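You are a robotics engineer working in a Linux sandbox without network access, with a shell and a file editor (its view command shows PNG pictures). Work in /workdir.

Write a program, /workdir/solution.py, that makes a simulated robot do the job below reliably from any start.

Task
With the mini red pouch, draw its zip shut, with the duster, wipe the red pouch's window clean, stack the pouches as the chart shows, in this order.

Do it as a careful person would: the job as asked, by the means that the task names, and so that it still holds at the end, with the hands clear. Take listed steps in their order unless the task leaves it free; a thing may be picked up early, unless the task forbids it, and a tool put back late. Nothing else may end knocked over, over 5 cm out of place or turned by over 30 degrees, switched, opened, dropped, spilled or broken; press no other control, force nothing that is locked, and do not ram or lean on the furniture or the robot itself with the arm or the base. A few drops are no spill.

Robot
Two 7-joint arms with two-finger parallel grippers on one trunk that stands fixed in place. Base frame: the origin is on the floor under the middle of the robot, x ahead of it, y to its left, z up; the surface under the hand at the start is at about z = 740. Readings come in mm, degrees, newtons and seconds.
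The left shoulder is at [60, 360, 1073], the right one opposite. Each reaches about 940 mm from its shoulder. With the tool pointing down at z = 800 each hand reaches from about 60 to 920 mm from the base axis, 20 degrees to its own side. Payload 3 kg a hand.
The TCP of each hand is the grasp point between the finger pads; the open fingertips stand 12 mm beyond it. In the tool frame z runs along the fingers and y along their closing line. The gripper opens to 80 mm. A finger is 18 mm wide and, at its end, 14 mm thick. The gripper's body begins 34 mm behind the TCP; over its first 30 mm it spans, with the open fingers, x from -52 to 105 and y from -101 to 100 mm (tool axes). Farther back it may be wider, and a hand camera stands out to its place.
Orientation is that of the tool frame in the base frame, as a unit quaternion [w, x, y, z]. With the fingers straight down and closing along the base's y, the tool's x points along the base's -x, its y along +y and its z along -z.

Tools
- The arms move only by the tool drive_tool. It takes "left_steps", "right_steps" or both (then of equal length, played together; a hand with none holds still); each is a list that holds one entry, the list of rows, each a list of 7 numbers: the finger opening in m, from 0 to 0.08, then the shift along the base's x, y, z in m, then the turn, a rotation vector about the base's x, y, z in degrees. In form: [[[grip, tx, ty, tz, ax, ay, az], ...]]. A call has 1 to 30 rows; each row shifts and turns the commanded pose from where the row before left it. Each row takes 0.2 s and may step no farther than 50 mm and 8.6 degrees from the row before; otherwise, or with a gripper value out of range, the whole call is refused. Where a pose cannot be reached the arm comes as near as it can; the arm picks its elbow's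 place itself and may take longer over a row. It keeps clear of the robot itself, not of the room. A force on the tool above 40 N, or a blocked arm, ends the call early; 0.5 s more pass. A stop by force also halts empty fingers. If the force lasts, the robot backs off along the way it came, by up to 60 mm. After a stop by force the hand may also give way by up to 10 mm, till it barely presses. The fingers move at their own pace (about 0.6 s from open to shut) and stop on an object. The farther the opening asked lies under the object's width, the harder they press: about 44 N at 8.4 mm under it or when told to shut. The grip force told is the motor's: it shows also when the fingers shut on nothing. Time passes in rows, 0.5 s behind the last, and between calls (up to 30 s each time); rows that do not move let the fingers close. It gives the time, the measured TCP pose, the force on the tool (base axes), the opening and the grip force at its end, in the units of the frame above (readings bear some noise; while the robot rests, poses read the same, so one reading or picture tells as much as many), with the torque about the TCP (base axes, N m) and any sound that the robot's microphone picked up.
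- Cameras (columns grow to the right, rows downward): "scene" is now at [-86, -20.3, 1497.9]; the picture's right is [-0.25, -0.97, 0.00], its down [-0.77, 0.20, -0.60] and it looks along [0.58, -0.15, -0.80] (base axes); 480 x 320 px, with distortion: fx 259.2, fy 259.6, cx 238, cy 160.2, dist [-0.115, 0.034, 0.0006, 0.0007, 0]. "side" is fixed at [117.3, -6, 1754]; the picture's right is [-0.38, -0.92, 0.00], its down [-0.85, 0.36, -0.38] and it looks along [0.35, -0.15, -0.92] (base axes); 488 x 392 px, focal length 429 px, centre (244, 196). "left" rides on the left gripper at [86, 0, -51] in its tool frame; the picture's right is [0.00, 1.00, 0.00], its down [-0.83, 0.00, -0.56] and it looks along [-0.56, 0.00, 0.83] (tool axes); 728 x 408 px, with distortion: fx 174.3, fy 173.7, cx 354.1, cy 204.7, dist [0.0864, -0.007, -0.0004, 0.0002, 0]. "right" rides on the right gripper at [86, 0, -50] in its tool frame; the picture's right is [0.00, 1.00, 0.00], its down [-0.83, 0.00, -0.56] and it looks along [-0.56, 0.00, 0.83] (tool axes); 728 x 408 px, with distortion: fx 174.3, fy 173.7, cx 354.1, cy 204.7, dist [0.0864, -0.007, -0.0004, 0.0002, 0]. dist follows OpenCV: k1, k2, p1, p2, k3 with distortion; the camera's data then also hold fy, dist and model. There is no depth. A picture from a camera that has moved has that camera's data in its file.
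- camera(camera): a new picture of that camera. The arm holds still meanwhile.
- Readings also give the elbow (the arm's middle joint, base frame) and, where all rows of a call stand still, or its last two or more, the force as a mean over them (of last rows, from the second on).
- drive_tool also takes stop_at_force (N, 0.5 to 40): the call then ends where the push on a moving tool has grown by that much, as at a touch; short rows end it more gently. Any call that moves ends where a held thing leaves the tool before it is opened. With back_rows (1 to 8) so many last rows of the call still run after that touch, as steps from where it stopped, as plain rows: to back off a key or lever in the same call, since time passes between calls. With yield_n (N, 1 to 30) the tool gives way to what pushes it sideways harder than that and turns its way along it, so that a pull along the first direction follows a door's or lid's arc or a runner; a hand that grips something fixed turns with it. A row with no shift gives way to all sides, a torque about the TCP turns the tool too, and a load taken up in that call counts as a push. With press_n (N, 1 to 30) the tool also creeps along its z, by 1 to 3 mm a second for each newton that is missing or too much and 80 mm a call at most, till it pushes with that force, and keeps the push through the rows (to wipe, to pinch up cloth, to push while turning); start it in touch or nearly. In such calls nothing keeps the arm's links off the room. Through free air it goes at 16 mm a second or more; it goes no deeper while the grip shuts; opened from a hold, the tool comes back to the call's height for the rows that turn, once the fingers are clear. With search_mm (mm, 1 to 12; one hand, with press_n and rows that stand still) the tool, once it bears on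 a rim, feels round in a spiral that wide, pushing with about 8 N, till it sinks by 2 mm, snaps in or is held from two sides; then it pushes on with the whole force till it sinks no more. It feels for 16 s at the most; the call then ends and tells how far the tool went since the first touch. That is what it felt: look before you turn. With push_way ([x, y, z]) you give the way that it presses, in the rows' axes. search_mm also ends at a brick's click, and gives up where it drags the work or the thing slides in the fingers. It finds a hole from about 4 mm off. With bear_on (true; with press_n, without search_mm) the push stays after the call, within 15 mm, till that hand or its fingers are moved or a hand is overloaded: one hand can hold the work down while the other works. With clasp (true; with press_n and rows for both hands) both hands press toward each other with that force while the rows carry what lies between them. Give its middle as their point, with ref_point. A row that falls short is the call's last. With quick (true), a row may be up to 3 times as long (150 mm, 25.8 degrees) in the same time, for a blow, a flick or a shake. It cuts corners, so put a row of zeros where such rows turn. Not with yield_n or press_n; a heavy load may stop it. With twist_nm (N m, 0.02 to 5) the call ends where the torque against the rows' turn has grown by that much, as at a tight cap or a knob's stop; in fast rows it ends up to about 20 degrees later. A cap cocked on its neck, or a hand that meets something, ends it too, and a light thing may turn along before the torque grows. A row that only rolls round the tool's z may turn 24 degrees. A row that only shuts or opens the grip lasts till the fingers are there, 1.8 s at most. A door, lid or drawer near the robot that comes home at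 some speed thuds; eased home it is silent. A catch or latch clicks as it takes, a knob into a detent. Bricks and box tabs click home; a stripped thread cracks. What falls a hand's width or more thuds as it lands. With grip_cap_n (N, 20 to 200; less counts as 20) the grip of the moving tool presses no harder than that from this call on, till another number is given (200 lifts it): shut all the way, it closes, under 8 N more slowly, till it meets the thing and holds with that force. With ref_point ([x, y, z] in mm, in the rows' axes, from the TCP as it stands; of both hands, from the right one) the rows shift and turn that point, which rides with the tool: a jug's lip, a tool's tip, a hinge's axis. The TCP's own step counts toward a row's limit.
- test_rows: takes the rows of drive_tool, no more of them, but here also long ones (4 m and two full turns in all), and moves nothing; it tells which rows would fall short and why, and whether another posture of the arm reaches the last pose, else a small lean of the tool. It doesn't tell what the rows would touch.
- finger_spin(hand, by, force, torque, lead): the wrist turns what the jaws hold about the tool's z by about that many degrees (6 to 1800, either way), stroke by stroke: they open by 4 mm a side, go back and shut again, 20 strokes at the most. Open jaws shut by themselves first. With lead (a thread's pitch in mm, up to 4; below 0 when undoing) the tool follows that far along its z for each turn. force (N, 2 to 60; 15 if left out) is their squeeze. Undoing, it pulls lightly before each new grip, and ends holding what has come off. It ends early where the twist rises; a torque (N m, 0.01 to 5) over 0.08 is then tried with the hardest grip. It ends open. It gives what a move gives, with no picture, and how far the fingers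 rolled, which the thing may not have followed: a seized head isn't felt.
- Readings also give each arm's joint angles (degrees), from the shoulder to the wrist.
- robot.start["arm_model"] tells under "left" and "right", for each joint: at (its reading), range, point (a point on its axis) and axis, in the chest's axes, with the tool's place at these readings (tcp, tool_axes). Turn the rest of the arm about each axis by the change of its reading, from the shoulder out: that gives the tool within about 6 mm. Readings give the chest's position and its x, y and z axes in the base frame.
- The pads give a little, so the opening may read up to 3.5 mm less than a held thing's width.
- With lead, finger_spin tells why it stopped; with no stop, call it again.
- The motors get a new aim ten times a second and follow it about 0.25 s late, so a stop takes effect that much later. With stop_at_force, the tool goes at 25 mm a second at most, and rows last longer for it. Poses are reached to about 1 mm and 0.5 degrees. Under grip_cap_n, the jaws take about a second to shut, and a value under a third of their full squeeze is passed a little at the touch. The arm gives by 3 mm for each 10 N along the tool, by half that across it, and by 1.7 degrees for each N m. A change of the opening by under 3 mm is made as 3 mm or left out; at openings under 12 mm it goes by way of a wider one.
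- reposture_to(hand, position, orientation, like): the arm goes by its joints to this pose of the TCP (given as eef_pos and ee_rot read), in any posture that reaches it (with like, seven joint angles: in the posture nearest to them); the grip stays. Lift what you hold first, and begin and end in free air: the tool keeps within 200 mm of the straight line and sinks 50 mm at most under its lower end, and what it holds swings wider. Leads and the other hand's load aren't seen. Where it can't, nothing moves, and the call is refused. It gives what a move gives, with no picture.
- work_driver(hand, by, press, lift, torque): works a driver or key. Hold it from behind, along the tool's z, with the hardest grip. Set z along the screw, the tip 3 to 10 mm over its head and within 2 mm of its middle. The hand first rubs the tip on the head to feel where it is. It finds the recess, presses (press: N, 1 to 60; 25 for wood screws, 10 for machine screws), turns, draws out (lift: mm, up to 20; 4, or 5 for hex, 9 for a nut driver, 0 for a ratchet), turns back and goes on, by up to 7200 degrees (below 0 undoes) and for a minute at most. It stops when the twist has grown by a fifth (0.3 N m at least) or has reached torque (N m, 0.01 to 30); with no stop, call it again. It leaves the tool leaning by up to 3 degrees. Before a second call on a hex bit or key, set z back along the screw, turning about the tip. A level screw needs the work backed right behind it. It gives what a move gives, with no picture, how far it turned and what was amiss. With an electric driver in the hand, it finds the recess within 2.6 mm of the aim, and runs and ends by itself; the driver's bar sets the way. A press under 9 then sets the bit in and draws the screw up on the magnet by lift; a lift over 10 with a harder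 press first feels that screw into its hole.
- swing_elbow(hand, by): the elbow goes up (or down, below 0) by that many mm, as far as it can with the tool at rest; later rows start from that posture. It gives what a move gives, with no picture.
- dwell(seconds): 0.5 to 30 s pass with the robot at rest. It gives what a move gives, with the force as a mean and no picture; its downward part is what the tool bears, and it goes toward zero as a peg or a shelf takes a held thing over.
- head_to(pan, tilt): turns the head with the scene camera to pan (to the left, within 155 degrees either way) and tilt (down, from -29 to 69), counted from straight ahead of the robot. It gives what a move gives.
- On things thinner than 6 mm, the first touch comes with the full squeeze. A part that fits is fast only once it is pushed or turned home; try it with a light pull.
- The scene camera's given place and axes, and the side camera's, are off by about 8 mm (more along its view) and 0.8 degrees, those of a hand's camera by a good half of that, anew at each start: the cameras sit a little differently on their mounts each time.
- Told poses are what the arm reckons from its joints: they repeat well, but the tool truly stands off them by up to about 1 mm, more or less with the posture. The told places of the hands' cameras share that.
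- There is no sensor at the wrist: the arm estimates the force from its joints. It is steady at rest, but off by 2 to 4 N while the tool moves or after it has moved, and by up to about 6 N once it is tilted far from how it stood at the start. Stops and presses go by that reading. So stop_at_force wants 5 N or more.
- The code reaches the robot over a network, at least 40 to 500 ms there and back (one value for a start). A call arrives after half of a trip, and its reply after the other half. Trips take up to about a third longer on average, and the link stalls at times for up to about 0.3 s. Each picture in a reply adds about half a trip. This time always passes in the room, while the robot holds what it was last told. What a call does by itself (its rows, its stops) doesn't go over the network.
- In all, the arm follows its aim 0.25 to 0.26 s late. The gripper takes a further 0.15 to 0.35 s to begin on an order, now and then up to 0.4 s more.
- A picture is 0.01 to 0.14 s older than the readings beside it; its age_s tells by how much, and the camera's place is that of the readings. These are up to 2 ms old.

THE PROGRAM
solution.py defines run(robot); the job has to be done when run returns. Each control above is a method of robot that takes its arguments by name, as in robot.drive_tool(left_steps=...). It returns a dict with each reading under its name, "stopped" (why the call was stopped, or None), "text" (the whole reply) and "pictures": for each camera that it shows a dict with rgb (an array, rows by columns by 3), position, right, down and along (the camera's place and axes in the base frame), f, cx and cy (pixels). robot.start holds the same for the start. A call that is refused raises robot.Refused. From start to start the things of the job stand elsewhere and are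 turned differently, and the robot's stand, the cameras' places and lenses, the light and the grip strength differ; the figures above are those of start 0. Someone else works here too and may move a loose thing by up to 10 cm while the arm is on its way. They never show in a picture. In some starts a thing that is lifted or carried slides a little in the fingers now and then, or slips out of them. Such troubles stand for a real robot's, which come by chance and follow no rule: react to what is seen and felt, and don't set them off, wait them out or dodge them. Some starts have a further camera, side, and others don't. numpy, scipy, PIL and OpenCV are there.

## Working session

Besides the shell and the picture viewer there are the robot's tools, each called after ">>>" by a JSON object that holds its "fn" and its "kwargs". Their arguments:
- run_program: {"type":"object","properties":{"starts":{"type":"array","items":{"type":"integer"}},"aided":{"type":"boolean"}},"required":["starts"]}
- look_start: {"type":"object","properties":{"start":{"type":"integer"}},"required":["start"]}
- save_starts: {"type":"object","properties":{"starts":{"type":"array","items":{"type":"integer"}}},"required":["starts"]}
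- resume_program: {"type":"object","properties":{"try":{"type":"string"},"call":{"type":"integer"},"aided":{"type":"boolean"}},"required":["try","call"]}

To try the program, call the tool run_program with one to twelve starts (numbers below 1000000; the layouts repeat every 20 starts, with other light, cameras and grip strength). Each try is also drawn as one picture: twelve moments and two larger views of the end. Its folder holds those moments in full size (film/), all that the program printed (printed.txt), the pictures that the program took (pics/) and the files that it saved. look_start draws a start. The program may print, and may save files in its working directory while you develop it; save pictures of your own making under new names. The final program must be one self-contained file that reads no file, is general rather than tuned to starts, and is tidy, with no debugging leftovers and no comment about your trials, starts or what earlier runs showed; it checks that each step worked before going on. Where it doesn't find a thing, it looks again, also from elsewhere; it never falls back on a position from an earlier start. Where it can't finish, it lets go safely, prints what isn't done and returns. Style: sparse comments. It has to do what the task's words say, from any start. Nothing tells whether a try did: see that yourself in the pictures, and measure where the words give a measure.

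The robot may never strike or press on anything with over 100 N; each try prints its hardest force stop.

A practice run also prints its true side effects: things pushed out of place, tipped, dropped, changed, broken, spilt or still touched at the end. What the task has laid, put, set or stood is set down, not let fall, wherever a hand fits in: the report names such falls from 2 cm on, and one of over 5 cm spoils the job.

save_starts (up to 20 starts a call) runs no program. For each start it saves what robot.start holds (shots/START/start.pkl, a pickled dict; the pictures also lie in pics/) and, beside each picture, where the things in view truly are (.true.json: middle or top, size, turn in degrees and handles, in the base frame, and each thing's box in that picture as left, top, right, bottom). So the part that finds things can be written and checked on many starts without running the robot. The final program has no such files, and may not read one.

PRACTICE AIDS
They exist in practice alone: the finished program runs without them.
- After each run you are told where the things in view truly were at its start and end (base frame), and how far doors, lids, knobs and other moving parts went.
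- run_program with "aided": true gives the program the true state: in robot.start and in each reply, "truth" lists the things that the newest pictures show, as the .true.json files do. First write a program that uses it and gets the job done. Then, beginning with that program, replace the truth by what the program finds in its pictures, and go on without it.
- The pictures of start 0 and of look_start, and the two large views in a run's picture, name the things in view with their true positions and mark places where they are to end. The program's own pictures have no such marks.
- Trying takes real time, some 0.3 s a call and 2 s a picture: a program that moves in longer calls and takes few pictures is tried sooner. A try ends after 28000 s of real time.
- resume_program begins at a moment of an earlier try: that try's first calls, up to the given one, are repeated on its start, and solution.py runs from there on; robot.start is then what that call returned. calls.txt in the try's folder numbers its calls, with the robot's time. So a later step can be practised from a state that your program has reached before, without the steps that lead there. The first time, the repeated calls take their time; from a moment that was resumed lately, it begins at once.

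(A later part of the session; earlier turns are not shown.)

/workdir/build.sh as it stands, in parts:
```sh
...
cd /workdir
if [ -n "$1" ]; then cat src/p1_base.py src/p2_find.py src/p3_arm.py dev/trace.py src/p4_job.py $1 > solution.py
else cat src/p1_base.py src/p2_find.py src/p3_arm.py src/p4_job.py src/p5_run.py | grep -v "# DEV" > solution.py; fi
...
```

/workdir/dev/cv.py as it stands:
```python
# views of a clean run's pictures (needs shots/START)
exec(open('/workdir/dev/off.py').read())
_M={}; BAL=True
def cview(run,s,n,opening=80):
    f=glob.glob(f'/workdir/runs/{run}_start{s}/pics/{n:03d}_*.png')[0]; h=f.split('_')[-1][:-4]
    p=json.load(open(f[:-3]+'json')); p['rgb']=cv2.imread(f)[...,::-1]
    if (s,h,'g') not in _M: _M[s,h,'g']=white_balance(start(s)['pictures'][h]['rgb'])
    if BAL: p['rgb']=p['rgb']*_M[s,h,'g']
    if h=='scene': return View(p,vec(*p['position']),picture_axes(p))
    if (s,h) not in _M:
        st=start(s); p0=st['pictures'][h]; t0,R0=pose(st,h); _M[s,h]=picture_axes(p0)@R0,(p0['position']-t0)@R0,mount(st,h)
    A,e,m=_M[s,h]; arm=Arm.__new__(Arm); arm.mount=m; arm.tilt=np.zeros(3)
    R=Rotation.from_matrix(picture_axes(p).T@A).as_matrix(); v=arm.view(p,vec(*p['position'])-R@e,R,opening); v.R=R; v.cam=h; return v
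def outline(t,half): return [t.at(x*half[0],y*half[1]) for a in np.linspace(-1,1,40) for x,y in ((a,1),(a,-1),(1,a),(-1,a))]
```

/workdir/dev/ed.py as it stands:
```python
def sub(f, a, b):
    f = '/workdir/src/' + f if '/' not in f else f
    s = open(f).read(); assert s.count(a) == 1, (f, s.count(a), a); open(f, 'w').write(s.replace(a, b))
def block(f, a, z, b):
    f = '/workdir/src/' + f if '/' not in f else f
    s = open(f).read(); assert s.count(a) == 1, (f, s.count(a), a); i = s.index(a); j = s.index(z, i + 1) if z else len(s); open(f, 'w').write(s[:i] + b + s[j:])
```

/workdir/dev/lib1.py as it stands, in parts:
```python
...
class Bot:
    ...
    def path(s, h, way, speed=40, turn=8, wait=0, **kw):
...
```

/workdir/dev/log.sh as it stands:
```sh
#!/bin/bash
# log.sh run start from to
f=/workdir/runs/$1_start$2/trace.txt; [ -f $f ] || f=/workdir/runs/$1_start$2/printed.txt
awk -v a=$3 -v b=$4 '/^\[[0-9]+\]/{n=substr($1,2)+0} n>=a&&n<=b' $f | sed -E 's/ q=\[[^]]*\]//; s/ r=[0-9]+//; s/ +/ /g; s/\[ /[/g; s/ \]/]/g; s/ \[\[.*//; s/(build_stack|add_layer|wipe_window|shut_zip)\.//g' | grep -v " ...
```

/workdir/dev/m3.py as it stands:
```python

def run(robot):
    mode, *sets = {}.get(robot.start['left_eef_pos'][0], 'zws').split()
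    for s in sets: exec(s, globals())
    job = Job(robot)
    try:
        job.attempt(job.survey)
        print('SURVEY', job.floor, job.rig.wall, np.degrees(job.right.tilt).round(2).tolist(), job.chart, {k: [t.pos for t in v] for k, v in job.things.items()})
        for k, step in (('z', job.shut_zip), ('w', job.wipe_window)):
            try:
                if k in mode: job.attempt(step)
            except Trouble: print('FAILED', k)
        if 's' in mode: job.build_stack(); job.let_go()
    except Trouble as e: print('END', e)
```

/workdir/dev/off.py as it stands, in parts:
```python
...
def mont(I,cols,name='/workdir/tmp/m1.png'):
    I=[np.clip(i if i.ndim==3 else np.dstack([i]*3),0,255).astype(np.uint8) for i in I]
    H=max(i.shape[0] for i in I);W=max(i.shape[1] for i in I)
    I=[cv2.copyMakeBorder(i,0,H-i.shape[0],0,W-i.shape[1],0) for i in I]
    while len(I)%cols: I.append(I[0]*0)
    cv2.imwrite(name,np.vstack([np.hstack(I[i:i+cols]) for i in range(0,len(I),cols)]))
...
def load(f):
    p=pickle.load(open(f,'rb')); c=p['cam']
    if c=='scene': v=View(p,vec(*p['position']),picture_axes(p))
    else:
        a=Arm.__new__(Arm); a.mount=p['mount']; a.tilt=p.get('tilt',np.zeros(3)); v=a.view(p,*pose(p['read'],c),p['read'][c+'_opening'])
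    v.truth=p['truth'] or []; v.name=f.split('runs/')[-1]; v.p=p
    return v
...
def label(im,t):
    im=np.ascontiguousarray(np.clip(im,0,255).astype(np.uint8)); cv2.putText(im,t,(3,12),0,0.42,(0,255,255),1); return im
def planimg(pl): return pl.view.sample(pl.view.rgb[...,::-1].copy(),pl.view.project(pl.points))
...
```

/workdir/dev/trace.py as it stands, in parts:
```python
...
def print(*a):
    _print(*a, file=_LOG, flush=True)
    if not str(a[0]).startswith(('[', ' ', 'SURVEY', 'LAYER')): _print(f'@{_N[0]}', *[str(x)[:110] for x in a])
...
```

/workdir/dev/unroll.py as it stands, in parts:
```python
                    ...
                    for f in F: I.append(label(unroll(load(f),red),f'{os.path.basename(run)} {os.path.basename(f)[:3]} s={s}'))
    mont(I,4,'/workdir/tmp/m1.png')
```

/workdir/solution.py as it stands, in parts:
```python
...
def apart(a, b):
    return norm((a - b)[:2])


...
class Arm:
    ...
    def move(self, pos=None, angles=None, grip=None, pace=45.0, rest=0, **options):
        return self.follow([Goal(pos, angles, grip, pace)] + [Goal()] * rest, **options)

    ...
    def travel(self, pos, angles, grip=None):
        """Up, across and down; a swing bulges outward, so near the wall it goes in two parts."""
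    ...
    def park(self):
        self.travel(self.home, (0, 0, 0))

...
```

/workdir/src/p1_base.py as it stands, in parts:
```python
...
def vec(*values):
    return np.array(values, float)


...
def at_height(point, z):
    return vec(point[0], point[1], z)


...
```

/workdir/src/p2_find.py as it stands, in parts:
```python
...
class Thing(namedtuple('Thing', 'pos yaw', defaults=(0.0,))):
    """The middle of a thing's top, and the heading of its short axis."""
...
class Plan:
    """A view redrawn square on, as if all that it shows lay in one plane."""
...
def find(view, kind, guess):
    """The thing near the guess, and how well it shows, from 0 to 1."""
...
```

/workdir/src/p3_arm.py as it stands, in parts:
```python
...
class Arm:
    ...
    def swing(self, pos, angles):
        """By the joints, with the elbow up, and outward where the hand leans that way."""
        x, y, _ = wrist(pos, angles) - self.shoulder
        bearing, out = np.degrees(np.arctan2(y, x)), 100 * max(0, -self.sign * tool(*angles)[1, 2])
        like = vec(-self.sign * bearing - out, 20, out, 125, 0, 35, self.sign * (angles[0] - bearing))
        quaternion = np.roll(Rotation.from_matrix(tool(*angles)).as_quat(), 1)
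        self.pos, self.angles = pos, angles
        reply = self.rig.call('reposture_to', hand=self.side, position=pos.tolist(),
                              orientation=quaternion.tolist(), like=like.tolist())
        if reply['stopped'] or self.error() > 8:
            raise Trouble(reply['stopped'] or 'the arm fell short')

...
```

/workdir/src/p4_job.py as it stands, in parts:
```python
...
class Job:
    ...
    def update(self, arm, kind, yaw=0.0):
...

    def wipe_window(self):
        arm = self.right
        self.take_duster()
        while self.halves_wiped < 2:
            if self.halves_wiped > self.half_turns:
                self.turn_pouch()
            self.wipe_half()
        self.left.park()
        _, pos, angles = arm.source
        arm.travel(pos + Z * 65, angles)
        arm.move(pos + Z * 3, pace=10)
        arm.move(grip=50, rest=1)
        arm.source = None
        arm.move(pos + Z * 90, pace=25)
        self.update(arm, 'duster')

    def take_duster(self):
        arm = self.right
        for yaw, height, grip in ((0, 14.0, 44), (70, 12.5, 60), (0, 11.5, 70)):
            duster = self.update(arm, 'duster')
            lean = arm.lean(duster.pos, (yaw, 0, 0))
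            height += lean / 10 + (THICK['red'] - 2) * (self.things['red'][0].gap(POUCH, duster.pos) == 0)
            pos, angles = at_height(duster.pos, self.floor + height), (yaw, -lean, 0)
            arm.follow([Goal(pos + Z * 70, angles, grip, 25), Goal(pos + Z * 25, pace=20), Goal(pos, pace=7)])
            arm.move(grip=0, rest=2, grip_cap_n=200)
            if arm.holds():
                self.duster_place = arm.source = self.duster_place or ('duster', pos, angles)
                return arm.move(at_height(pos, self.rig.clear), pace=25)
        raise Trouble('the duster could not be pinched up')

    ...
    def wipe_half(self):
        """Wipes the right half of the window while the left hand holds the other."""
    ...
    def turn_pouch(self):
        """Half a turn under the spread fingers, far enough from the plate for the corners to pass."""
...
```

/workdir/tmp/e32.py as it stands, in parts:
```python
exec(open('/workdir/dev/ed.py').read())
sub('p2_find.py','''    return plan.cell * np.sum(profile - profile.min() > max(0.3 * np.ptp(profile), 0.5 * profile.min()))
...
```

```bash
cd /workdir && for s in 61 62 63 65 66 67 68 69 70; do echo "== $s: $(cat runs/044_start$s/printed.txt | tr '\n' ';')"; done; cat dev/unroll.py; cat > dev/zz.py <<'E'
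# zz.py RUN starts: the last two low close-ups of the slider in each start
import sys,glob,json,cv2,numpy as np
run=sys.argv[1]; I=[]
for s in sys.argv[2:]:
    F=[f for f in sorted(glob.glob(f'/workdir/runs/{run}_start{s}/pics/*_right.json')) if json.load(open(f))['position'][2]<822]
    print(s,[f.split('/')[-1][:3] for f in F])
    for f in F[-2:]:
        im=cv2.imread(f[:-4]+'png')[60:260,225:485]; im=cv2.resize(np.clip(im*1.4,0,255).astype(np.uint8),None,fx=1.4,fy=1.4,interpolation=cv2.INTER_CUBIC); cv2.putText(im,s,(3,14),0,0.5,(0,255,255),1); I.append(im)
while len(I)%4: I.append(I[0]*0)
cv2.imwrite('/workdir/tmp/m1.png',np.vstack([np.hstack(I[i:i+4]) for i in range(0,len(I),4)]))
E
python dev/zz.py 044 61 62 63 64 65 66 67 68 69 70
```

```text
== 61: 
== 62: wipe_window: the duster thing was not found;
== 63: 
== 65: 
== 66: 
== 67: add_layer: the card thing was not found;add_layer: the card thing was not found;add_layer: the card thing was not found;add_layer: the card thing was not found;Not done: stacking the pouches;
== 68: 
== 69: 
== 70: 
import sys,re,os
exec(open('/workdir/dev/off.py').read())
def pairs(run):
    red=None; out=[]; cur=[]
    for l in open(f'{run}/trace.txt'):
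        m=re.search(r'find red \[(.*?)\] yaw (\S+)',l)
        if m: red=Thing(vec(*map(float,m[1].split())),wrap(float(m[2]),-10))
        m=re.match(r'\[(\d+)\] pic right .*view_pull',l)
        if m: cur.append(glob.glob(f'{run}/{int(m[1]):03d}_*.pkl')[0])
        m=re.search(r'find_pull \(\((.*?)\)',l)
        if m: out.append((red,cur,float(m[1]))); cur=[]
    return out
def unroll(v,red,lo=30,hi=85,k=6,out=1.0):
    s=np.arange(lo*k,hi*k)/k; p,inw=zip_track(s); p=p-heading(inw)*out
    P=p[None]+np.arange(12*k,-14*k,-1)[:,None,None]/k*Z
    im=v.sample(v.rgb[...,::-1].copy(),v.project(red.pos+P@turn(Z,-red.yaw)))
    im=np.ascontiguousarray(255*(im/255)**0.55)
    for t in range(lo,hi,5): cv2.line(im,((t-lo)*k,im.shape[0]-(14 if t%10==0 else 6)),((t-lo)*k,im.shape[0]),(0,255,255) if t!=60 else (0,255,0),1)
    cv2.line(im,((60-lo)*k,14),((60-lo)*k,40),(0,255,0),1)
    return im
if __name__=='__main__':
    I=[]
    for pat in sys.argv[1:]:
        for run in sorted(glob.glob(f'/workdir/runs/{pat}'),key=lambda r:(r.split('_start')[0],int(r.split('_start')[1].split('_')[0]))):
            for red,F,s in pairs(run):
                if s>30:
                    for f in F: I.append(label(unroll(load(f),red),f'{os.path.basename(run)} {os.path.basename(f)[:3]} s={s}'))
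    mont(I,4,'/workdir/tmp/m1.png')
61 ['065', '067']
62 ['064', '066']
63 []
64 ['065', '068']
65 ['065', '068']
66 ['064', '066']
67 ['062', '065']
68 ['063', '065']
69 ['064', '066']
70 ['064', '066']
```

View /workdir/tmp/m1.png

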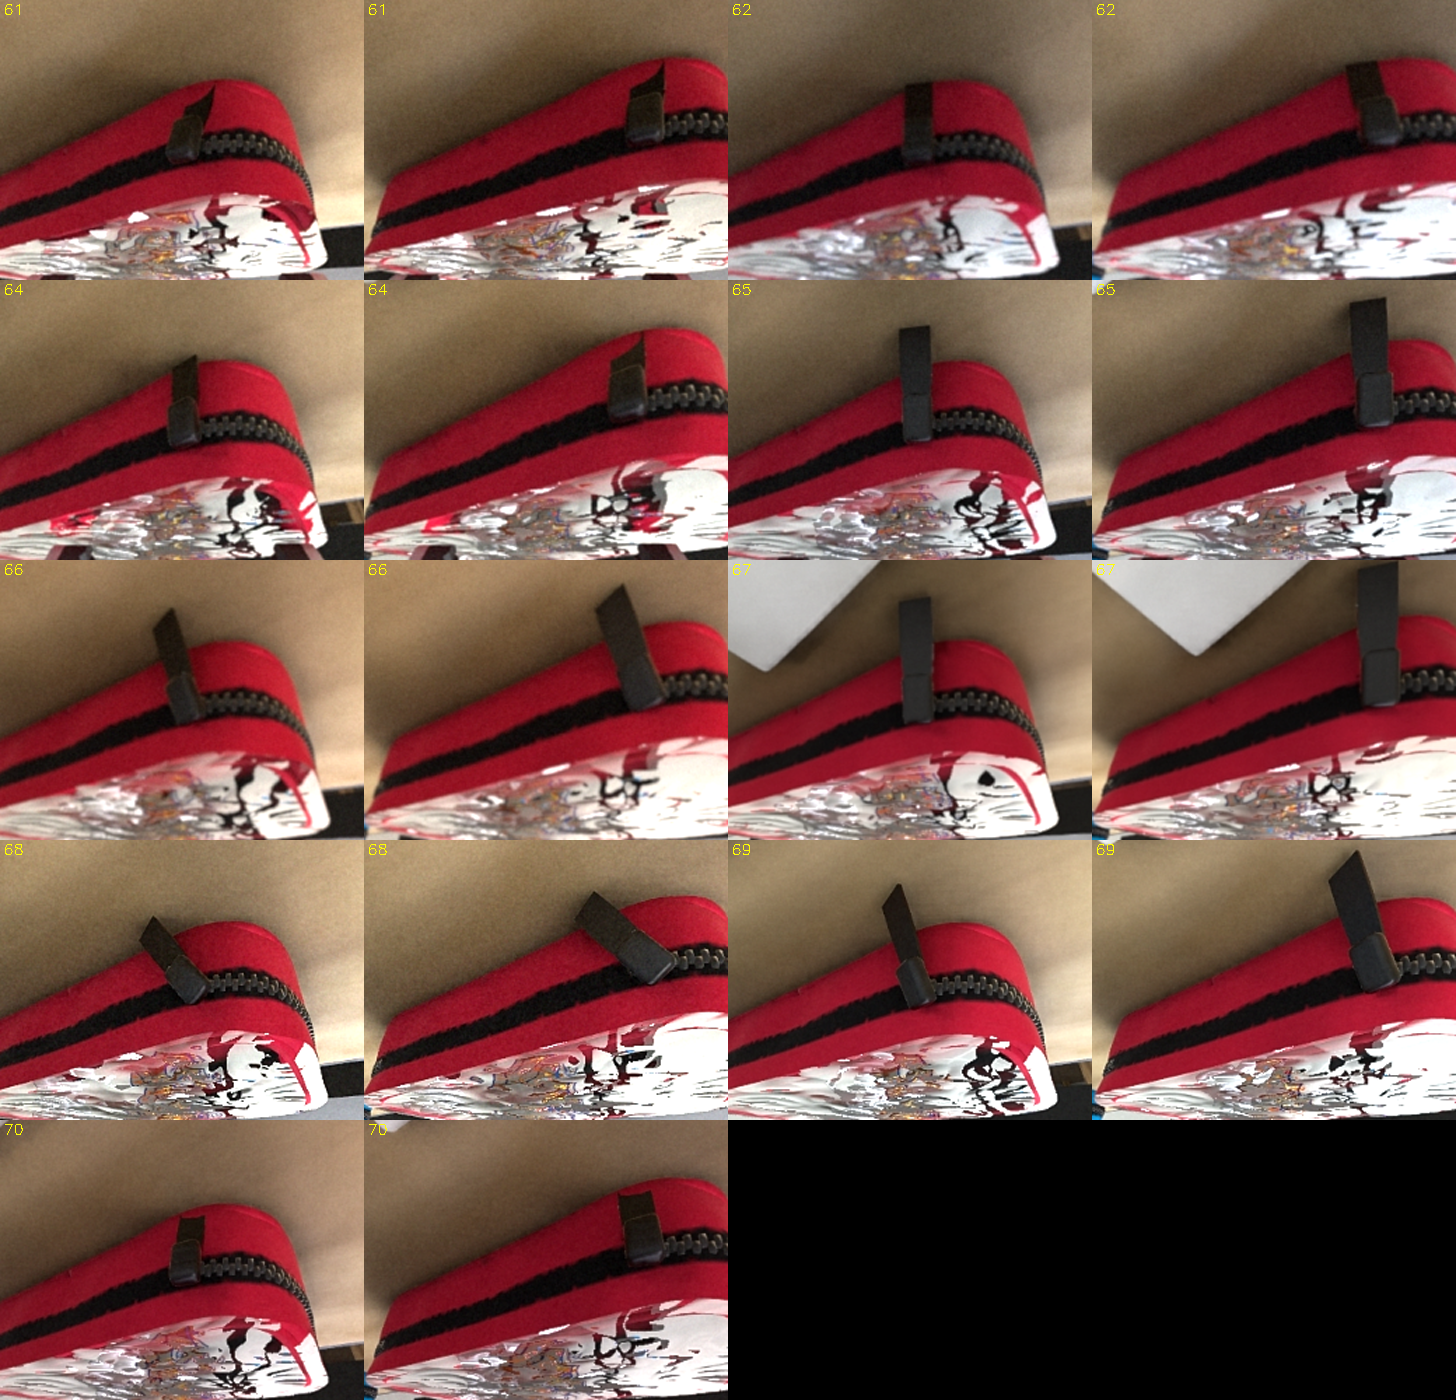

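```bash
cd /workdir && python dev/pl.py 044 63 62; cat dev/pl.py; sed -n 1,80p runs/044_start63/calls.txt | tr '\n' ';'; ls runs/044_start63/pics | head -60 | tr '\n' ' '
```

```text
63 60r(396,-240,966) 64r(538,-252,823) 66r(540,-230,822) 71r(373,-402,933) 80l(429,-132,954) 98l(429,-131,954) 107l(429,-121,954) 124l(430,-117,954) 136r(381,-414,933) 140r(392,-453,933) 143r(546,-310,998) 145r(469,-402,1060) 152r(549,-330,1030) 164r(547,-309,980) 166r(582,-136,956) 177r(546,-307,965) 179r(471,-399,1060) 186r(546,-328,1031) 193r(545,-308,1007) 201r(545,-308,1006) 204r(582,49,954) 215r(546,-309,992) 217r(470,-401,1060) 224r(545,-325,1031) 230r(545,-308,1033) 238r(545,-308,1033) 240r(420,24,954) 250r(547,-309,1018) 252r(471,-400,1060) 254r(496,-351,1061) 261r(546,-326,1031) 267r(545,-307,1059) 275r(546,-308,1060) 277r(421,-216,967) 287r(545,-308,1056)
62 60r(499,-196,958) 64r(632,-213,814) 66r(636,-192,814) 71r(449,-360,925) 80l(527,-80,959) 98l(526,-79,960) 107l(529,-70,959) 124l(527,-68,959) 136r(480,-371,925) 139r(480,-371,1035) 142r(482,-353,925) 145r(482,-223,1015) 148r(481,-355,926) 152r(481,-484,1015) 155r(481,-352,925) 158r(371,-352,1015) 163s(-81,-18,1504) 166r(448,-345,925) 180r(482,-354,926) 184r(481,-354,1035) 187r(476,-353,925) 190r(651,-246,991) 192r(604,-355,1053) 199r(705,-329,1031) 210r(662,-270,973) 220r(662,-270,972) 223r(686,-85,947) 235r(662,-270,957) 237r(603,-356,1053) 243r(703,-328,1030) 250r(662,-270,999) 258r(663,-269,999) 261r(646,63,947) 265l(697,214,948) 277r(665,-269,999) 280r(695,-92,947) 291r(664,-270,983) 293r(604,-355,1053) 300r(703,-327,1031) 306r(662,-270,1026) 314r(662,-270,1025) 316r(519,69,947) 326r(663,-269,1010) 328r(602,-356,1053) 334r(700,-327,1031) 341r(662,-269,1052) 348r(661,-269,1052) 350r(525,-179,958) 360r(662,-268,1048)
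import sys,glob,json
for s in sys.argv[2:]:
    print(s,' '.join(f"{int(f.split('/')[-1][:3])}{f.split('_')[-1][0]}({','.join(str(round(v)) for v in json.load(open(f))['position'])})" for f in sorted(glob.glob(f'/workdir/runs/{sys.argv[1]}_start{s}/pics/*.json')) if int(f.split('/')[-1][:3])>55))
1 4.3 s drive_tool;2 4.5 s camera;3 7.2 s reposture_to;4 7.6 s camera;5 10.1 s reposture_to;6 10.2 s camera;7 13.0 s reposture_to;8 13.2 s camera;9 17.7 s reposture_to;10 20.1 s reposture_to;11 20.2 s camera;12 22.6 s reposture_to;13 24.2 s drive_tool;14 30.9 s drive_tool;15 34.4 s drive_tool;16 36.0 s drive_tool;17 38.6 s reposture_to;18 40.5 s drive_tool;19 40.7 s camera;20 44.1 s reposture_to;21 44.3 s camera;22 46.5 s reposture_to;23 46.7 s camera;24 48.8 s reposture_to;25 50.0 s drive_tool;26 50.3 s camera;27 52.2 s drive_tool;28 52.4 s camera;29 56.9 s drive_tool;30 58.6 s drive_tool;31 61.3 s drive_tool;32 62.2 s drive_tool;33 65.0 s reposture_to;34 68.1 s drive_tool;35 69.7 s drive_tool;36 76.4 s drive_tool;37 81.1 s drive_tool;38 82.8 s drive_tool;39 84.1 s drive_tool;40 85.8 s drive_tool;41 87.6 s drive_tool;42 90.1 s reposture_to;43 91.4 s drive_tool;44 95.0 s reposture_to;45 96.7 s drive_tool;46 96.9 s camera;47 100.6 s reposture_to;48 101.8 s drive_tool;49 102.0 s camera;50 103.1 s drive_tool;51 103.3 s camera;52 104.5 s drive_tool;53 108.8 s reposture_to;54 109.7 s drive_tool;55 109.9 s camera;56 112.7 s drive_tool;57 115.5 s drive_tool;58 117.4 s drive_tool;59 121.2 s reposture_to;60 124.6 s reposture_to;61 126.2 s drive_tool;62 126.4 s camera;63 128.6 s reposture_to;64 131.3 s drive_tool;65 132.8 s drive_tool;66 136.1 s drive_tool;67 142.8 s drive_tool;68 149.5 s drive_tool;69 154.7 s drive_tool;70 156.4 s drive_tool;71 158.1 s reposture_to;72 159.8 s drive_tool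;73 160.9 s drive_tool;74 162.8 s reposture_to;75 164.2 s drive_tool;76 164.4 s camera;77 167.8 s reposture_to;78 168.8 s drive_tool;79 175.5 s drive_tool;80 178.1 s drive_tool;000_left.json 000_left.png 000_right.json 000_right.png 000_scene.json 000_scene.png 000_side.json 000_side.png 002_scene.json 002_scene.png 004_left.json 004_left.png 007_left.json 007_left.png 009_left.json 009_left.png 013_right.json 013_right.png 024_right.json 024_right.png 027_right.json 027_right.png 029_right.json 029_right.png 033_right.json 033_right.png 035_right.json 035_right.png 060_right.json 060_right.png 064_right.json 064_right.png 066_right.json 066_right.png 071_right.json 071_right.png 080_left.json 080_left.png 098_left.json 098_left.png 107_left.json 107_left.png 124_left.json 124_left.png 136_right.json 136_right.png 140_right.json 140_right.png 143_right.json 143_right.png 145_right.json 145_right.png 152_right.json 152_right.png 164_right.json 164_right.png 166_right.json 166_right.png 177_right.json 177_right.png 
```

View /workdir/runs/044_start63/film.png

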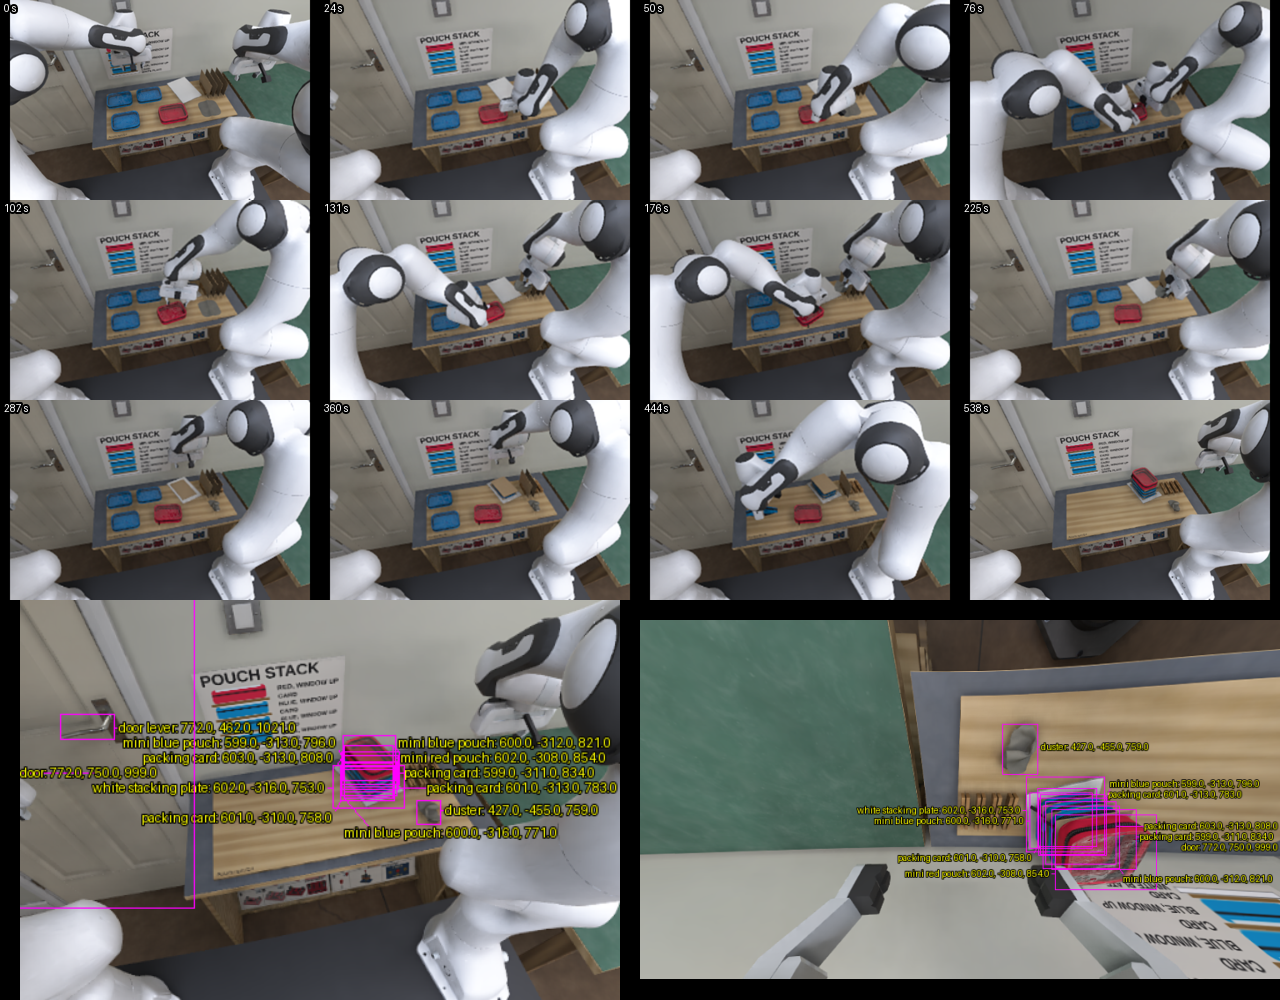

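```bash
cd /workdir && sed -i 's/<822/<840/' dev/zz.py && cat > tmp/a.py <<'E'
exec(open('dev/cv.py').read())
import re,os
for d in sorted(glob.glob('runs/0[1234]*_start*')):
    if not os.path.exists(d+'/trace.txt'): continue
    P=[vec(*map(float,m.split())) for m in re.findall(r'find duster \[(.*?)\]',open(d+'/trace.txt').read())]
    if len(P)>1: print(d[5:],(P[-1]-P[0])[:2].round(),end='; ')
print()
I=[]
for s in range(61,71):
    F=[(int(f.split('/')[-1][:3]),json.load(open(f))) for f in sorted(glob.glob(f'runs/044_start{s}/pics/*_right.json'))]
    F=[(n,p) for n,p in F if n>66 and n<190 and p['position'][2]<940 and abs(p['right'][1])>0.95]
    P=[]
    for n,p in (F[0],F[-1]):
        v=cview('044',s,n); t,q=find(v,'duster',Thing(at_height(v.eye+X*35,752))); P.append(t.pos)
        I.append(label(planimg(Plan(v,P[0],(110,110),0.8)),f'{s} {n} {q:.2f}'))
    print(s,(P[1]-P[0])[:2].round())
mont(I,4)
E
python tmp/a.py
```

```text
017_start0 [14.  7.]; 017_start1 [ 7. -6.]; 017_start11 [13. -1.]; 017_start12 [12. -5.]; 017_start2 [ 8. -4.]; 017_start3 [2. 5.]; 017_start6 [7. 5.]; 017_start7 [6. 9.]; 017_start8 [12. -7.]; 017_start9 [5. 9.]; 019_start1 [11. -6.]; 019_start10 [-10. -10.]; 019_start13 [12. -0.]; 019_start14 [10. -8.]; 019_start15 [20.  6.]; 019_start17 [ 7. -3.]; 019_start3 [10.  6.]; 019_start6 [16. -1.]; 019_start8 [ 7. -4.]; 019_start9 [12. -2.]; 023_start30 [13.  8.]; 023_start35 [7. 5.]; 023_start36 [-2.  5.]; 023_start37 [-7. -4.]; 023_start38 [8. 8.]; 023_start39 [ 2. -6.]; 023_start40 [10. -8.]; 023_start41 [ 10. -25.]; 036_start20 [3. 4.]; 036_start22 [3. 5.]; 036_start25 [ 6. -6.]; 036_start34 [ 5. -0.]; 
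61 [11.  6.]
62 [-3. 17.]
63 [ 10. -37.]
64 [ 0. -4.]
65 [4. 8.]
66 [11.  3.]
67 [ 10. -12.]
68 [6. 5.]
69 [ 7. -8.]
70 [1. 1.]
```

View /workdir/tmp/m1.png

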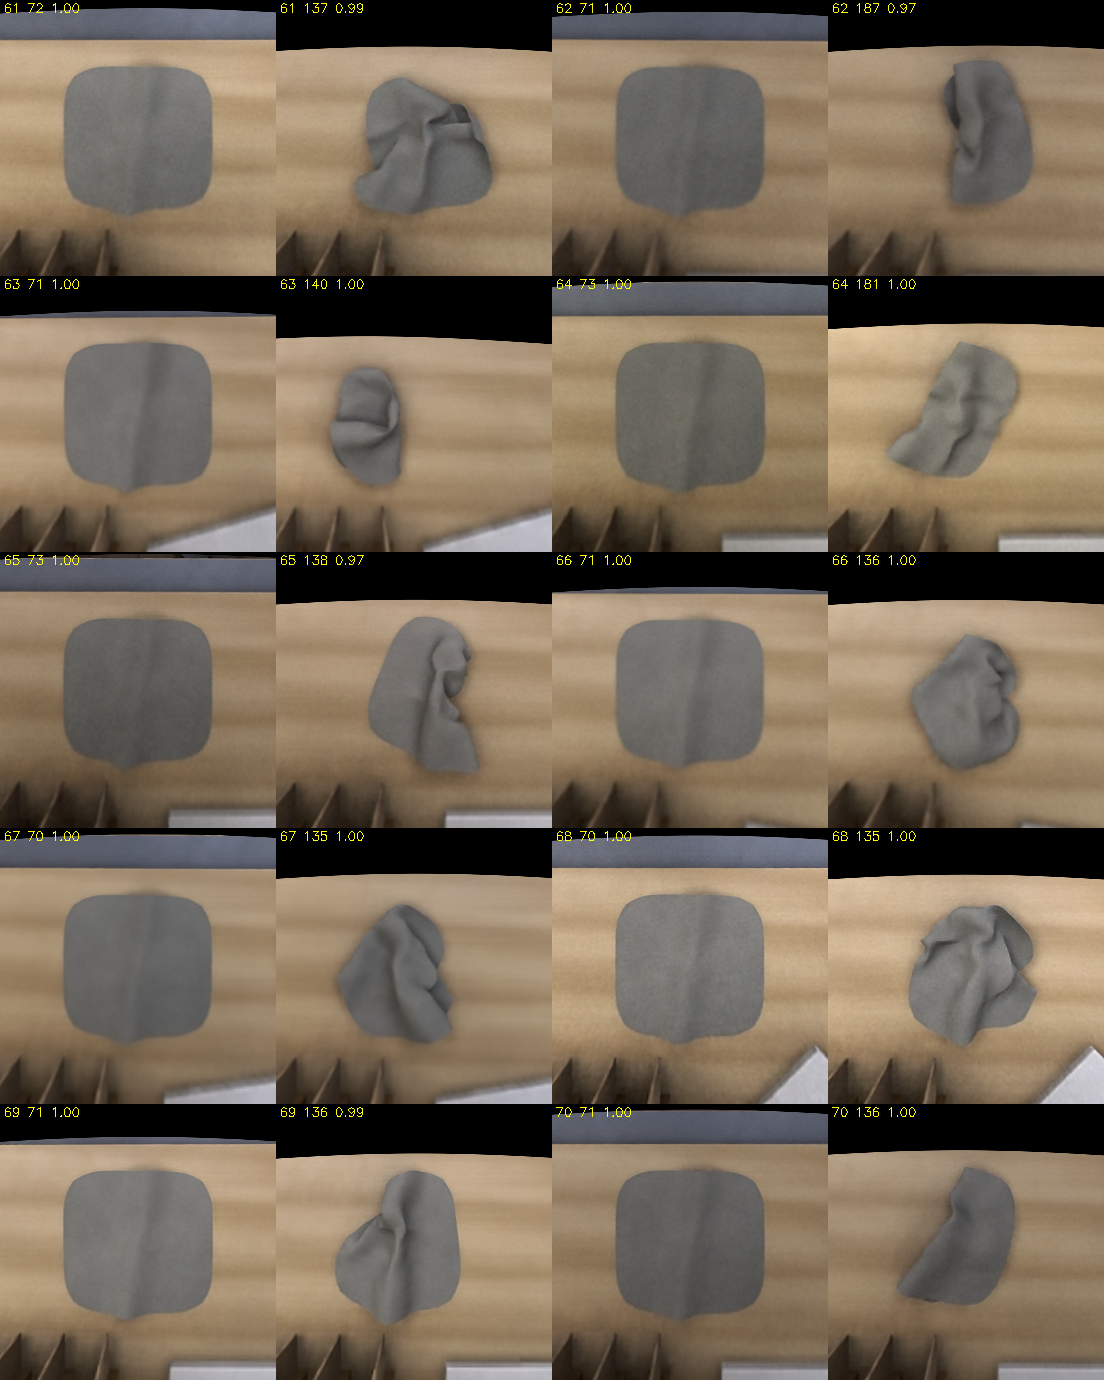

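```bash
cd /workdir && cat > tmp/e.py <<'E'
exec(open('dev/ed.py').read())
block('p4_job.py',"    def wipe_window(self):","    def take_duster(self):",'''    def wipe_window(self):
        arm = self.right
        self.take_duster()
        arm.move(at_height(arm.pos, self.rig.clear), pace=25)
        while self.halves_wiped < 2:
            if self.halves_wiped > self.half_turns:
                self.turn_pouch()
            self.wipe_half()
        self.left.park()
        _, pos, angles = self.duster_place
        arm.travel(pos + Z * 65, angles)
        if apart(self.lay_duster(pos).pos, pos) > 30:
            self.take_duster()
            self.lay_duster(pos)

    def lay_duster(self, pos):
        arm = self.right
        arm.move(pos + Z * 3, pace=10)
        arm.move(grip=50, rest=1)
        arm.source = None
        arm.move(pos + Z * 90, pace=25)
        return self.update(arm, 'duster')

''')
sub('p4_job.py',"                return arm.move(at_height(pos, self.rig.clear), pace=25)\n","                return\n")
E
python tmp/e.py; python dev/mk.py; ./build.sh dev/m3.py; sed -i 's/if apart(self.lay_duster(pos).pos, pos) > 30:/if apart(self.lay_duster(pos).pos, pos) > 3:/' solution.py; python dev/mock.py 0 2>&1 | grep -v 'body z' | tail -3; ls *.pkl trace.txt 2>/dev/null | head -3
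```

```text
mock time 501.3999999999871 pictures 42
```

>>> {"fn": "run_program", "kwargs": {"starts": [62,63,64,67], "aided": true}}

```text
start 62: the program ran to its end; ended at 628 s after 281 calls; force stops 0; side effects: none; picture: runs/048_start62/film.png
truly, at the start (base frame, mm): mini red pouch middle [517.0, -142.0, 768.0]; duster middle [520.0, -370.0, 751.0], its own corners [[569.0, -422.0, 750.0], [570.0, -318.0, 750.0], [471.0, -318.0, 750.0], [470.0, -422.0, 750.0]], 100% lying open; packing card middle [675.0, -394.0, 804.0], turned 0.0 degrees; packing card middle [675.0, -430.0, 804.0], turned 0.0 degrees; packing card middle [675.0, -466.0, 804.0], turned 0.0 degrees; packing card middle [675.0, -502.0, 804.0], turned 0.0 degrees; mini blue pouch middle [530.0, 128.0, 761.0]; mini blue pouch middle [695.0, 153.0, 761.0]; mini blue pouch middle [695.0, -34.0, 761.0]; white stacking plate middle [690.0, -245.0, 753.0], turned -90.0 degrees; pouch batch board middle [605.0, -140.0, 755.0], turned -90.0 degrees
truly, at the end (base frame, mm): mini red pouch middle [685.0, -241.0, 855.0]; duster middle [509.0, -364.0, 758.0], its own corners [[563.0, -381.0, 750.0], [545.0, -323.0, 750.0], [473.0, -362.0, 750.0], [483.0, -386.0, 750.0]], 55% lying open; packing card middle [686.0, -242.0, 835.0], turned 90.0 degrees; packing card middle [693.0, -241.0, 783.0], turned 90.0 degrees; packing card middle [688.0, -242.0, 758.0], turned 90.0 degrees; packing card middle [688.0, -244.0, 808.0], turned 89.0 degrees; mini blue pouch middle [687.0, -245.0, 822.0]; mini blue pouch middle [688.0, -244.0, 796.0]; mini blue pouch middle [697.0, -242.0, 771.0]; white stacking plate middle [691.0, -245.0, 753.0], turned -90.0 degrees
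truly, parts that move: door lever turns from 0 (shut) to 40 (open) degrees: -0 at the start, -0 to -0 on the way, -0 at the end

start 63: the program ran to its end; ended at 557 s after 255 calls; force stops 0; side effects: none; picture: runs/048_start63/film.png
truly, at the start (base frame, mm): mini red pouch middle [417.0, -192.0, 768.0]; duster middle [420.0, -420.0, 751.0], its own corners [[469.0, -472.0, 750.0], [470.0, -367.0, 750.0], [371.0, -368.0, 750.0], [370.0, -472.0, 750.0]], 100% lying open; packing card middle [575.0, -444.0, 804.0], turned 0.0 degrees; packing card middle [575.0, -480.0, 804.0], turned 0.0 degrees; packing card middle [575.0, -516.0, 804.0], turned 0.0 degrees; packing card middle [575.0, -552.0, 804.0], turned 0.0 degrees; mini blue pouch middle [430.0, 78.0, 761.0]; mini blue pouch middle [595.0, 103.0, 761.0]; mini blue pouch middle [595.0, -84.0, 761.0]; white stacking plate middle [602.0, -316.0, 753.0], turned -164.0 degrees; pouch batch board middle [505.0, -190.0, 755.0], turned -90.0 degrees
truly, at the end (base frame, mm): mini red pouch middle [605.0, -310.0, 854.0]; duster middle [421.0, -411.0, 757.0], its own corners [[462.0, -443.0, 750.0], [474.0, -409.0, 756.0], [412.0, -385.0, 767.0], [390.0, -428.0, 750.0]], 56% lying open; packing card middle [614.0, -320.0, 833.0], turned 9.0 degrees; packing card middle [606.0, -317.0, 783.0], turned 18.0 degrees; packing card middle [603.0, -313.0, 758.0], turned 16.0 degrees; packing card middle [602.0, -315.0, 808.0], turned 16.0 degrees; mini blue pouch middle [611.0, -319.0, 821.0]; mini blue pouch middle [600.0, -314.0, 796.0]; mini blue pouch middle [602.0, -317.0, 771.0]; white stacking plate middle [602.0, -316.0, 753.0], turned -164.0 degrees; door lever middle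 [772.0, 462.0, 1021.0], turned to -0.0 degrees (shut 0.0, open 40.0); door middle [772.0, 750.0, 999.0], turned to 0.0 degrees (shut 0.0, open 100.0)
truly, parts that move: door lever turns from 0 (shut) to 40 (open) degrees: -0 at the start, -0 to -0 on the way, -0 at the end; door turns from 0 (shut) to 100 (open) degrees: 0 at the start, 0 to 0 on the way, 0 at the end

start 64: the program ran to its end; ended at 697 s after 289 calls; force stops 0; side effects: none; picture: runs/048_start64/film.png
truly, at the start (base frame, mm): mini red pouch middle [567.0, -92.0, 768.0]; duster middle [570.0, -320.0, 751.0], its own corners [[619.0, -372.0, 750.0], [620.0, -267.0, 750.0], [521.0, -268.0, 750.0], [520.0, -372.0, 750.0]], 100% lying open; packing card middle [725.0, -343.0, 804.0], turned 0.0 degrees; packing card middle [725.0, -379.0, 804.0], turned 0.0 degrees; packing card middle [725.0, -415.0, 804.0], turned 0.0 degrees; packing card middle [725.0, -451.0, 804.0], turned 0.0 degrees; mini blue pouch middle [580.0, 178.0, 761.0]; mini blue pouch middle [745.0, 203.0, 761.0]; mini blue pouch middle [745.0, 16.0, 761.0]; white stacking plate middle [740.0, -195.0, 753.0], turned -90.0 degrees; pouch batch board middle [655.0, -90.0, 755.0], turned -90.0 degrees
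truly, at the end (base frame, mm): mini red pouch middle [739.0, -193.0, 854.0]; duster middle [563.0, -325.0, 756.0], its own corners [[604.0, -354.0, 750.0], [604.0, -274.0, 750.0], [535.0, -316.0, 752.0], [535.0, -369.0, 750.0]], 63% lying open; packing card middle [745.0, -194.0, 833.0], turned 90.0 degrees; packing card middle [745.0, -191.0, 808.0], turned 90.0 degrees; packing card middle [743.0, -192.0, 783.0], turned 92.0 degrees; packing card middle [723.0, -188.0, 758.0], turned 83.0 degrees; mini blue pouch middle [744.0, -193.0, 821.0]; mini blue pouch middle [739.0, -193.0, 796.0]; mini blue pouch middle [755.0, -201.0, 772.0]; white stacking plate middle [741.0, -195.0, 753.0], turned -90.0 degrees
truly, parts that move: door lever turns from 0 (shut) to 40 (open) degrees: -0 at the start, -0 to -0 on the way, -0 at the end

start 67: the program ran to its end; ended at 554 s after 273 calls; force stops 0; side effects: none; picture: runs/048_start67/film.png
truly, at the start (base frame, mm): mini red pouch middle [467.0, -142.0, 768.0]; duster middle [470.0, -370.0, 751.0], its own corners [[519.0, -422.0, 750.0], [520.0, -317.0, 750.0], [421.0, -318.0, 750.0], [420.0, -422.0, 750.0]], 100% lying open; packing card middle [625.0, -393.0, 804.0], turned 0.0 degrees; packing card middle [625.0, -429.0, 804.0], turned 0.0 degrees; packing card middle [625.0, -465.0, 804.0], turned 0.0 degrees; packing card middle [625.0, -501.0, 804.0], turned 0.0 degrees; mini blue pouch middle [480.0, 128.0, 761.0]; mini blue pouch middle [645.0, 153.0, 761.0]; mini blue pouch middle [645.0, -34.0, 761.0]; white stacking plate middle [628.0, -239.0, 753.0], turned -80.0 degrees; pouch batch board middle [555.0, -140.0, 755.0], turned -90.0 degrees
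truly, at the end (base frame, mm): mini red pouch middle [625.0, -238.0, 854.0]; duster middle [471.0, -367.0, 757.0], its own corners [[527.0, -373.0, 750.0], [500.0, -322.0, 750.0], [409.0, -359.0, 750.0], [462.0, -388.0, 751.0]], 55% lying open; packing card middle [628.0, -237.0, 833.0], turned 99.0 degrees; packing card middle [632.0, -236.0, 783.0], turned 99.0 degrees; packing card middle [627.0, -239.0, 758.0], turned 99.0 degrees; packing card middle [629.0, -237.0, 807.0], turned 98.0 degrees; mini blue pouch middle [639.0, -237.0, 820.0]; mini blue pouch middle [629.0, -239.0, 796.0]; mini blue pouch middle [635.0, -240.0, 771.0]; white stacking plate middle [631.0, -241.0, 753.0], turned -80.0 degrees; door lever middle [822.0, 512.0, 1021.0], turned to -0.0 degrees (shut 0.0, open 40.0)
truly, parts that move: door lever turns from 0 (shut) to 40 (open) degrees: -0 at the start, -0 to -0 on the way, -0 at the end
```

```bash
cd /workdir && for s in 62 63 64 67; do echo == $s; grep -E "^LAYER" runs/048_start$s/trace.txt | tr '\n' ';'; echo; done; cat dev/tl.sh; grep -n "LAYER" runs/048_start64/trace.txt | head -4
```

```text
== 62
LAYER card [-27.6   1.8] -0.2;LAYER again [0. 0.] -0.2;LAYER blue [2.7 1.1] 2.5;LAYER card [-22.6   1. ] 0.2;LAYER again [1.5 0.4] -0.2;LAYER blue [-1.1 -0.8] -1.2;LAYER card [-19.6  -0.1] -1.0;LAYER again [2.2 0.4] -0.2;LAYER blue [-1.5 -0. ] -0.8;LAYER card [-18.    1.4] -1.5;LAYER again [0.4 2.6] 0.5;LAYER red [-1.9 -1.5] -0.5;
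== 63
LAYER card [-28.9   1.1] 1.0;LAYER again [-1.8  0.9] -0.2;LAYER blue [ 1.7 -1.3] -1.2;LAYER card [-15.1   1.8] -1.2;LAYER again [0.2 3.2] 0.2;LAYER blue [ 0.1 -2.8] -1.8;LAYER card [-0.3  1.7] -0.8;LAYER blue [-2.6 -1.6] -1.8;LAYER card [-13.8   2.2] -2.8;LAYER again [-0.8  3.9] 0.0;LAYER red [-2.   0.2] -0.5;
== 64
LAYER card [-24.9   0.2] 0.5;LAYER again [1.9 1.5] 0.2;LAYER blue [ 1.9 -0.8] 0.8;LAYER card [-28.   -0.1] 0.8;LAYER again [ 0.7 -1.1] 0.5;LAYER blue [-0.4  0.4] -0.2;LAYER card [-21.5   2.8] -0.5;LAYER again [-0.4  2.3] 0.5;LAYER blue [0.8 2.2] 1.8;LAYER card [-15.8  -7.2] 4.5;LAYER again [-0.1 -9.2] 1.0;LAYER again [ 0.4 -0.9] 1.0;LAYER red [-1.2 -3.4] -1.0;
== 67
LAYER card [-31.4   0.7] 2.2;LAYER again [-10.5  -0.2] 0.0;LAYER again [-1.9 -0.1] -0.2;LAYER blue [ 1.9 -0.3] -0.8;LAYER card [-21.1  -0.5] -2.2;LAYER again [0.1 0.7] 0.0;LAYER blue [-1.   0.9] -0.8;LAYER card [-21.8   3.9] -2.2;LAYER again [0.7 4.2] -0.8;LAYER blue [-1.5  0.2] -0.5;LAYER card [-17.3   2. ] 1.0;LAYER again [-0.1  1.9] -0.2;LAYER red [-1.8 -1.7] -1.5;
#!/bin/bash
# tl.sh run start from to [filter]: compact log with truth on the same line
/workdir/dev/log.sh $1 $2 $3 $4 200 | grep -vE "${5:-xxxx}" | sed -E 's/t=[0-9.]+ //; s/ g=[0-9.]+//; s/ e=[0-9.]+//; s/ T packing card /C/; s/ T mini blue pouch /B/; s/ T mini red pouch /R/; s/ T white stacking plate /P/; s/ T duster /D/; s/\.0\b//g; s/, /,/g' | sed -E "${F:-s/ F=\[[^]]*\]//}" | awk '/^\[/{printf "\n%s",$0; next}{printf " |%s",$0}'; echo
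243:LAYER card [-24.9   0.2] 0.5
255:LAYER again [1.9 1.5] 0.2
279:LAYER blue [ 1.9 -0.8] 0.8
307:LAYER card [-28.   -0.1] 0.8
```

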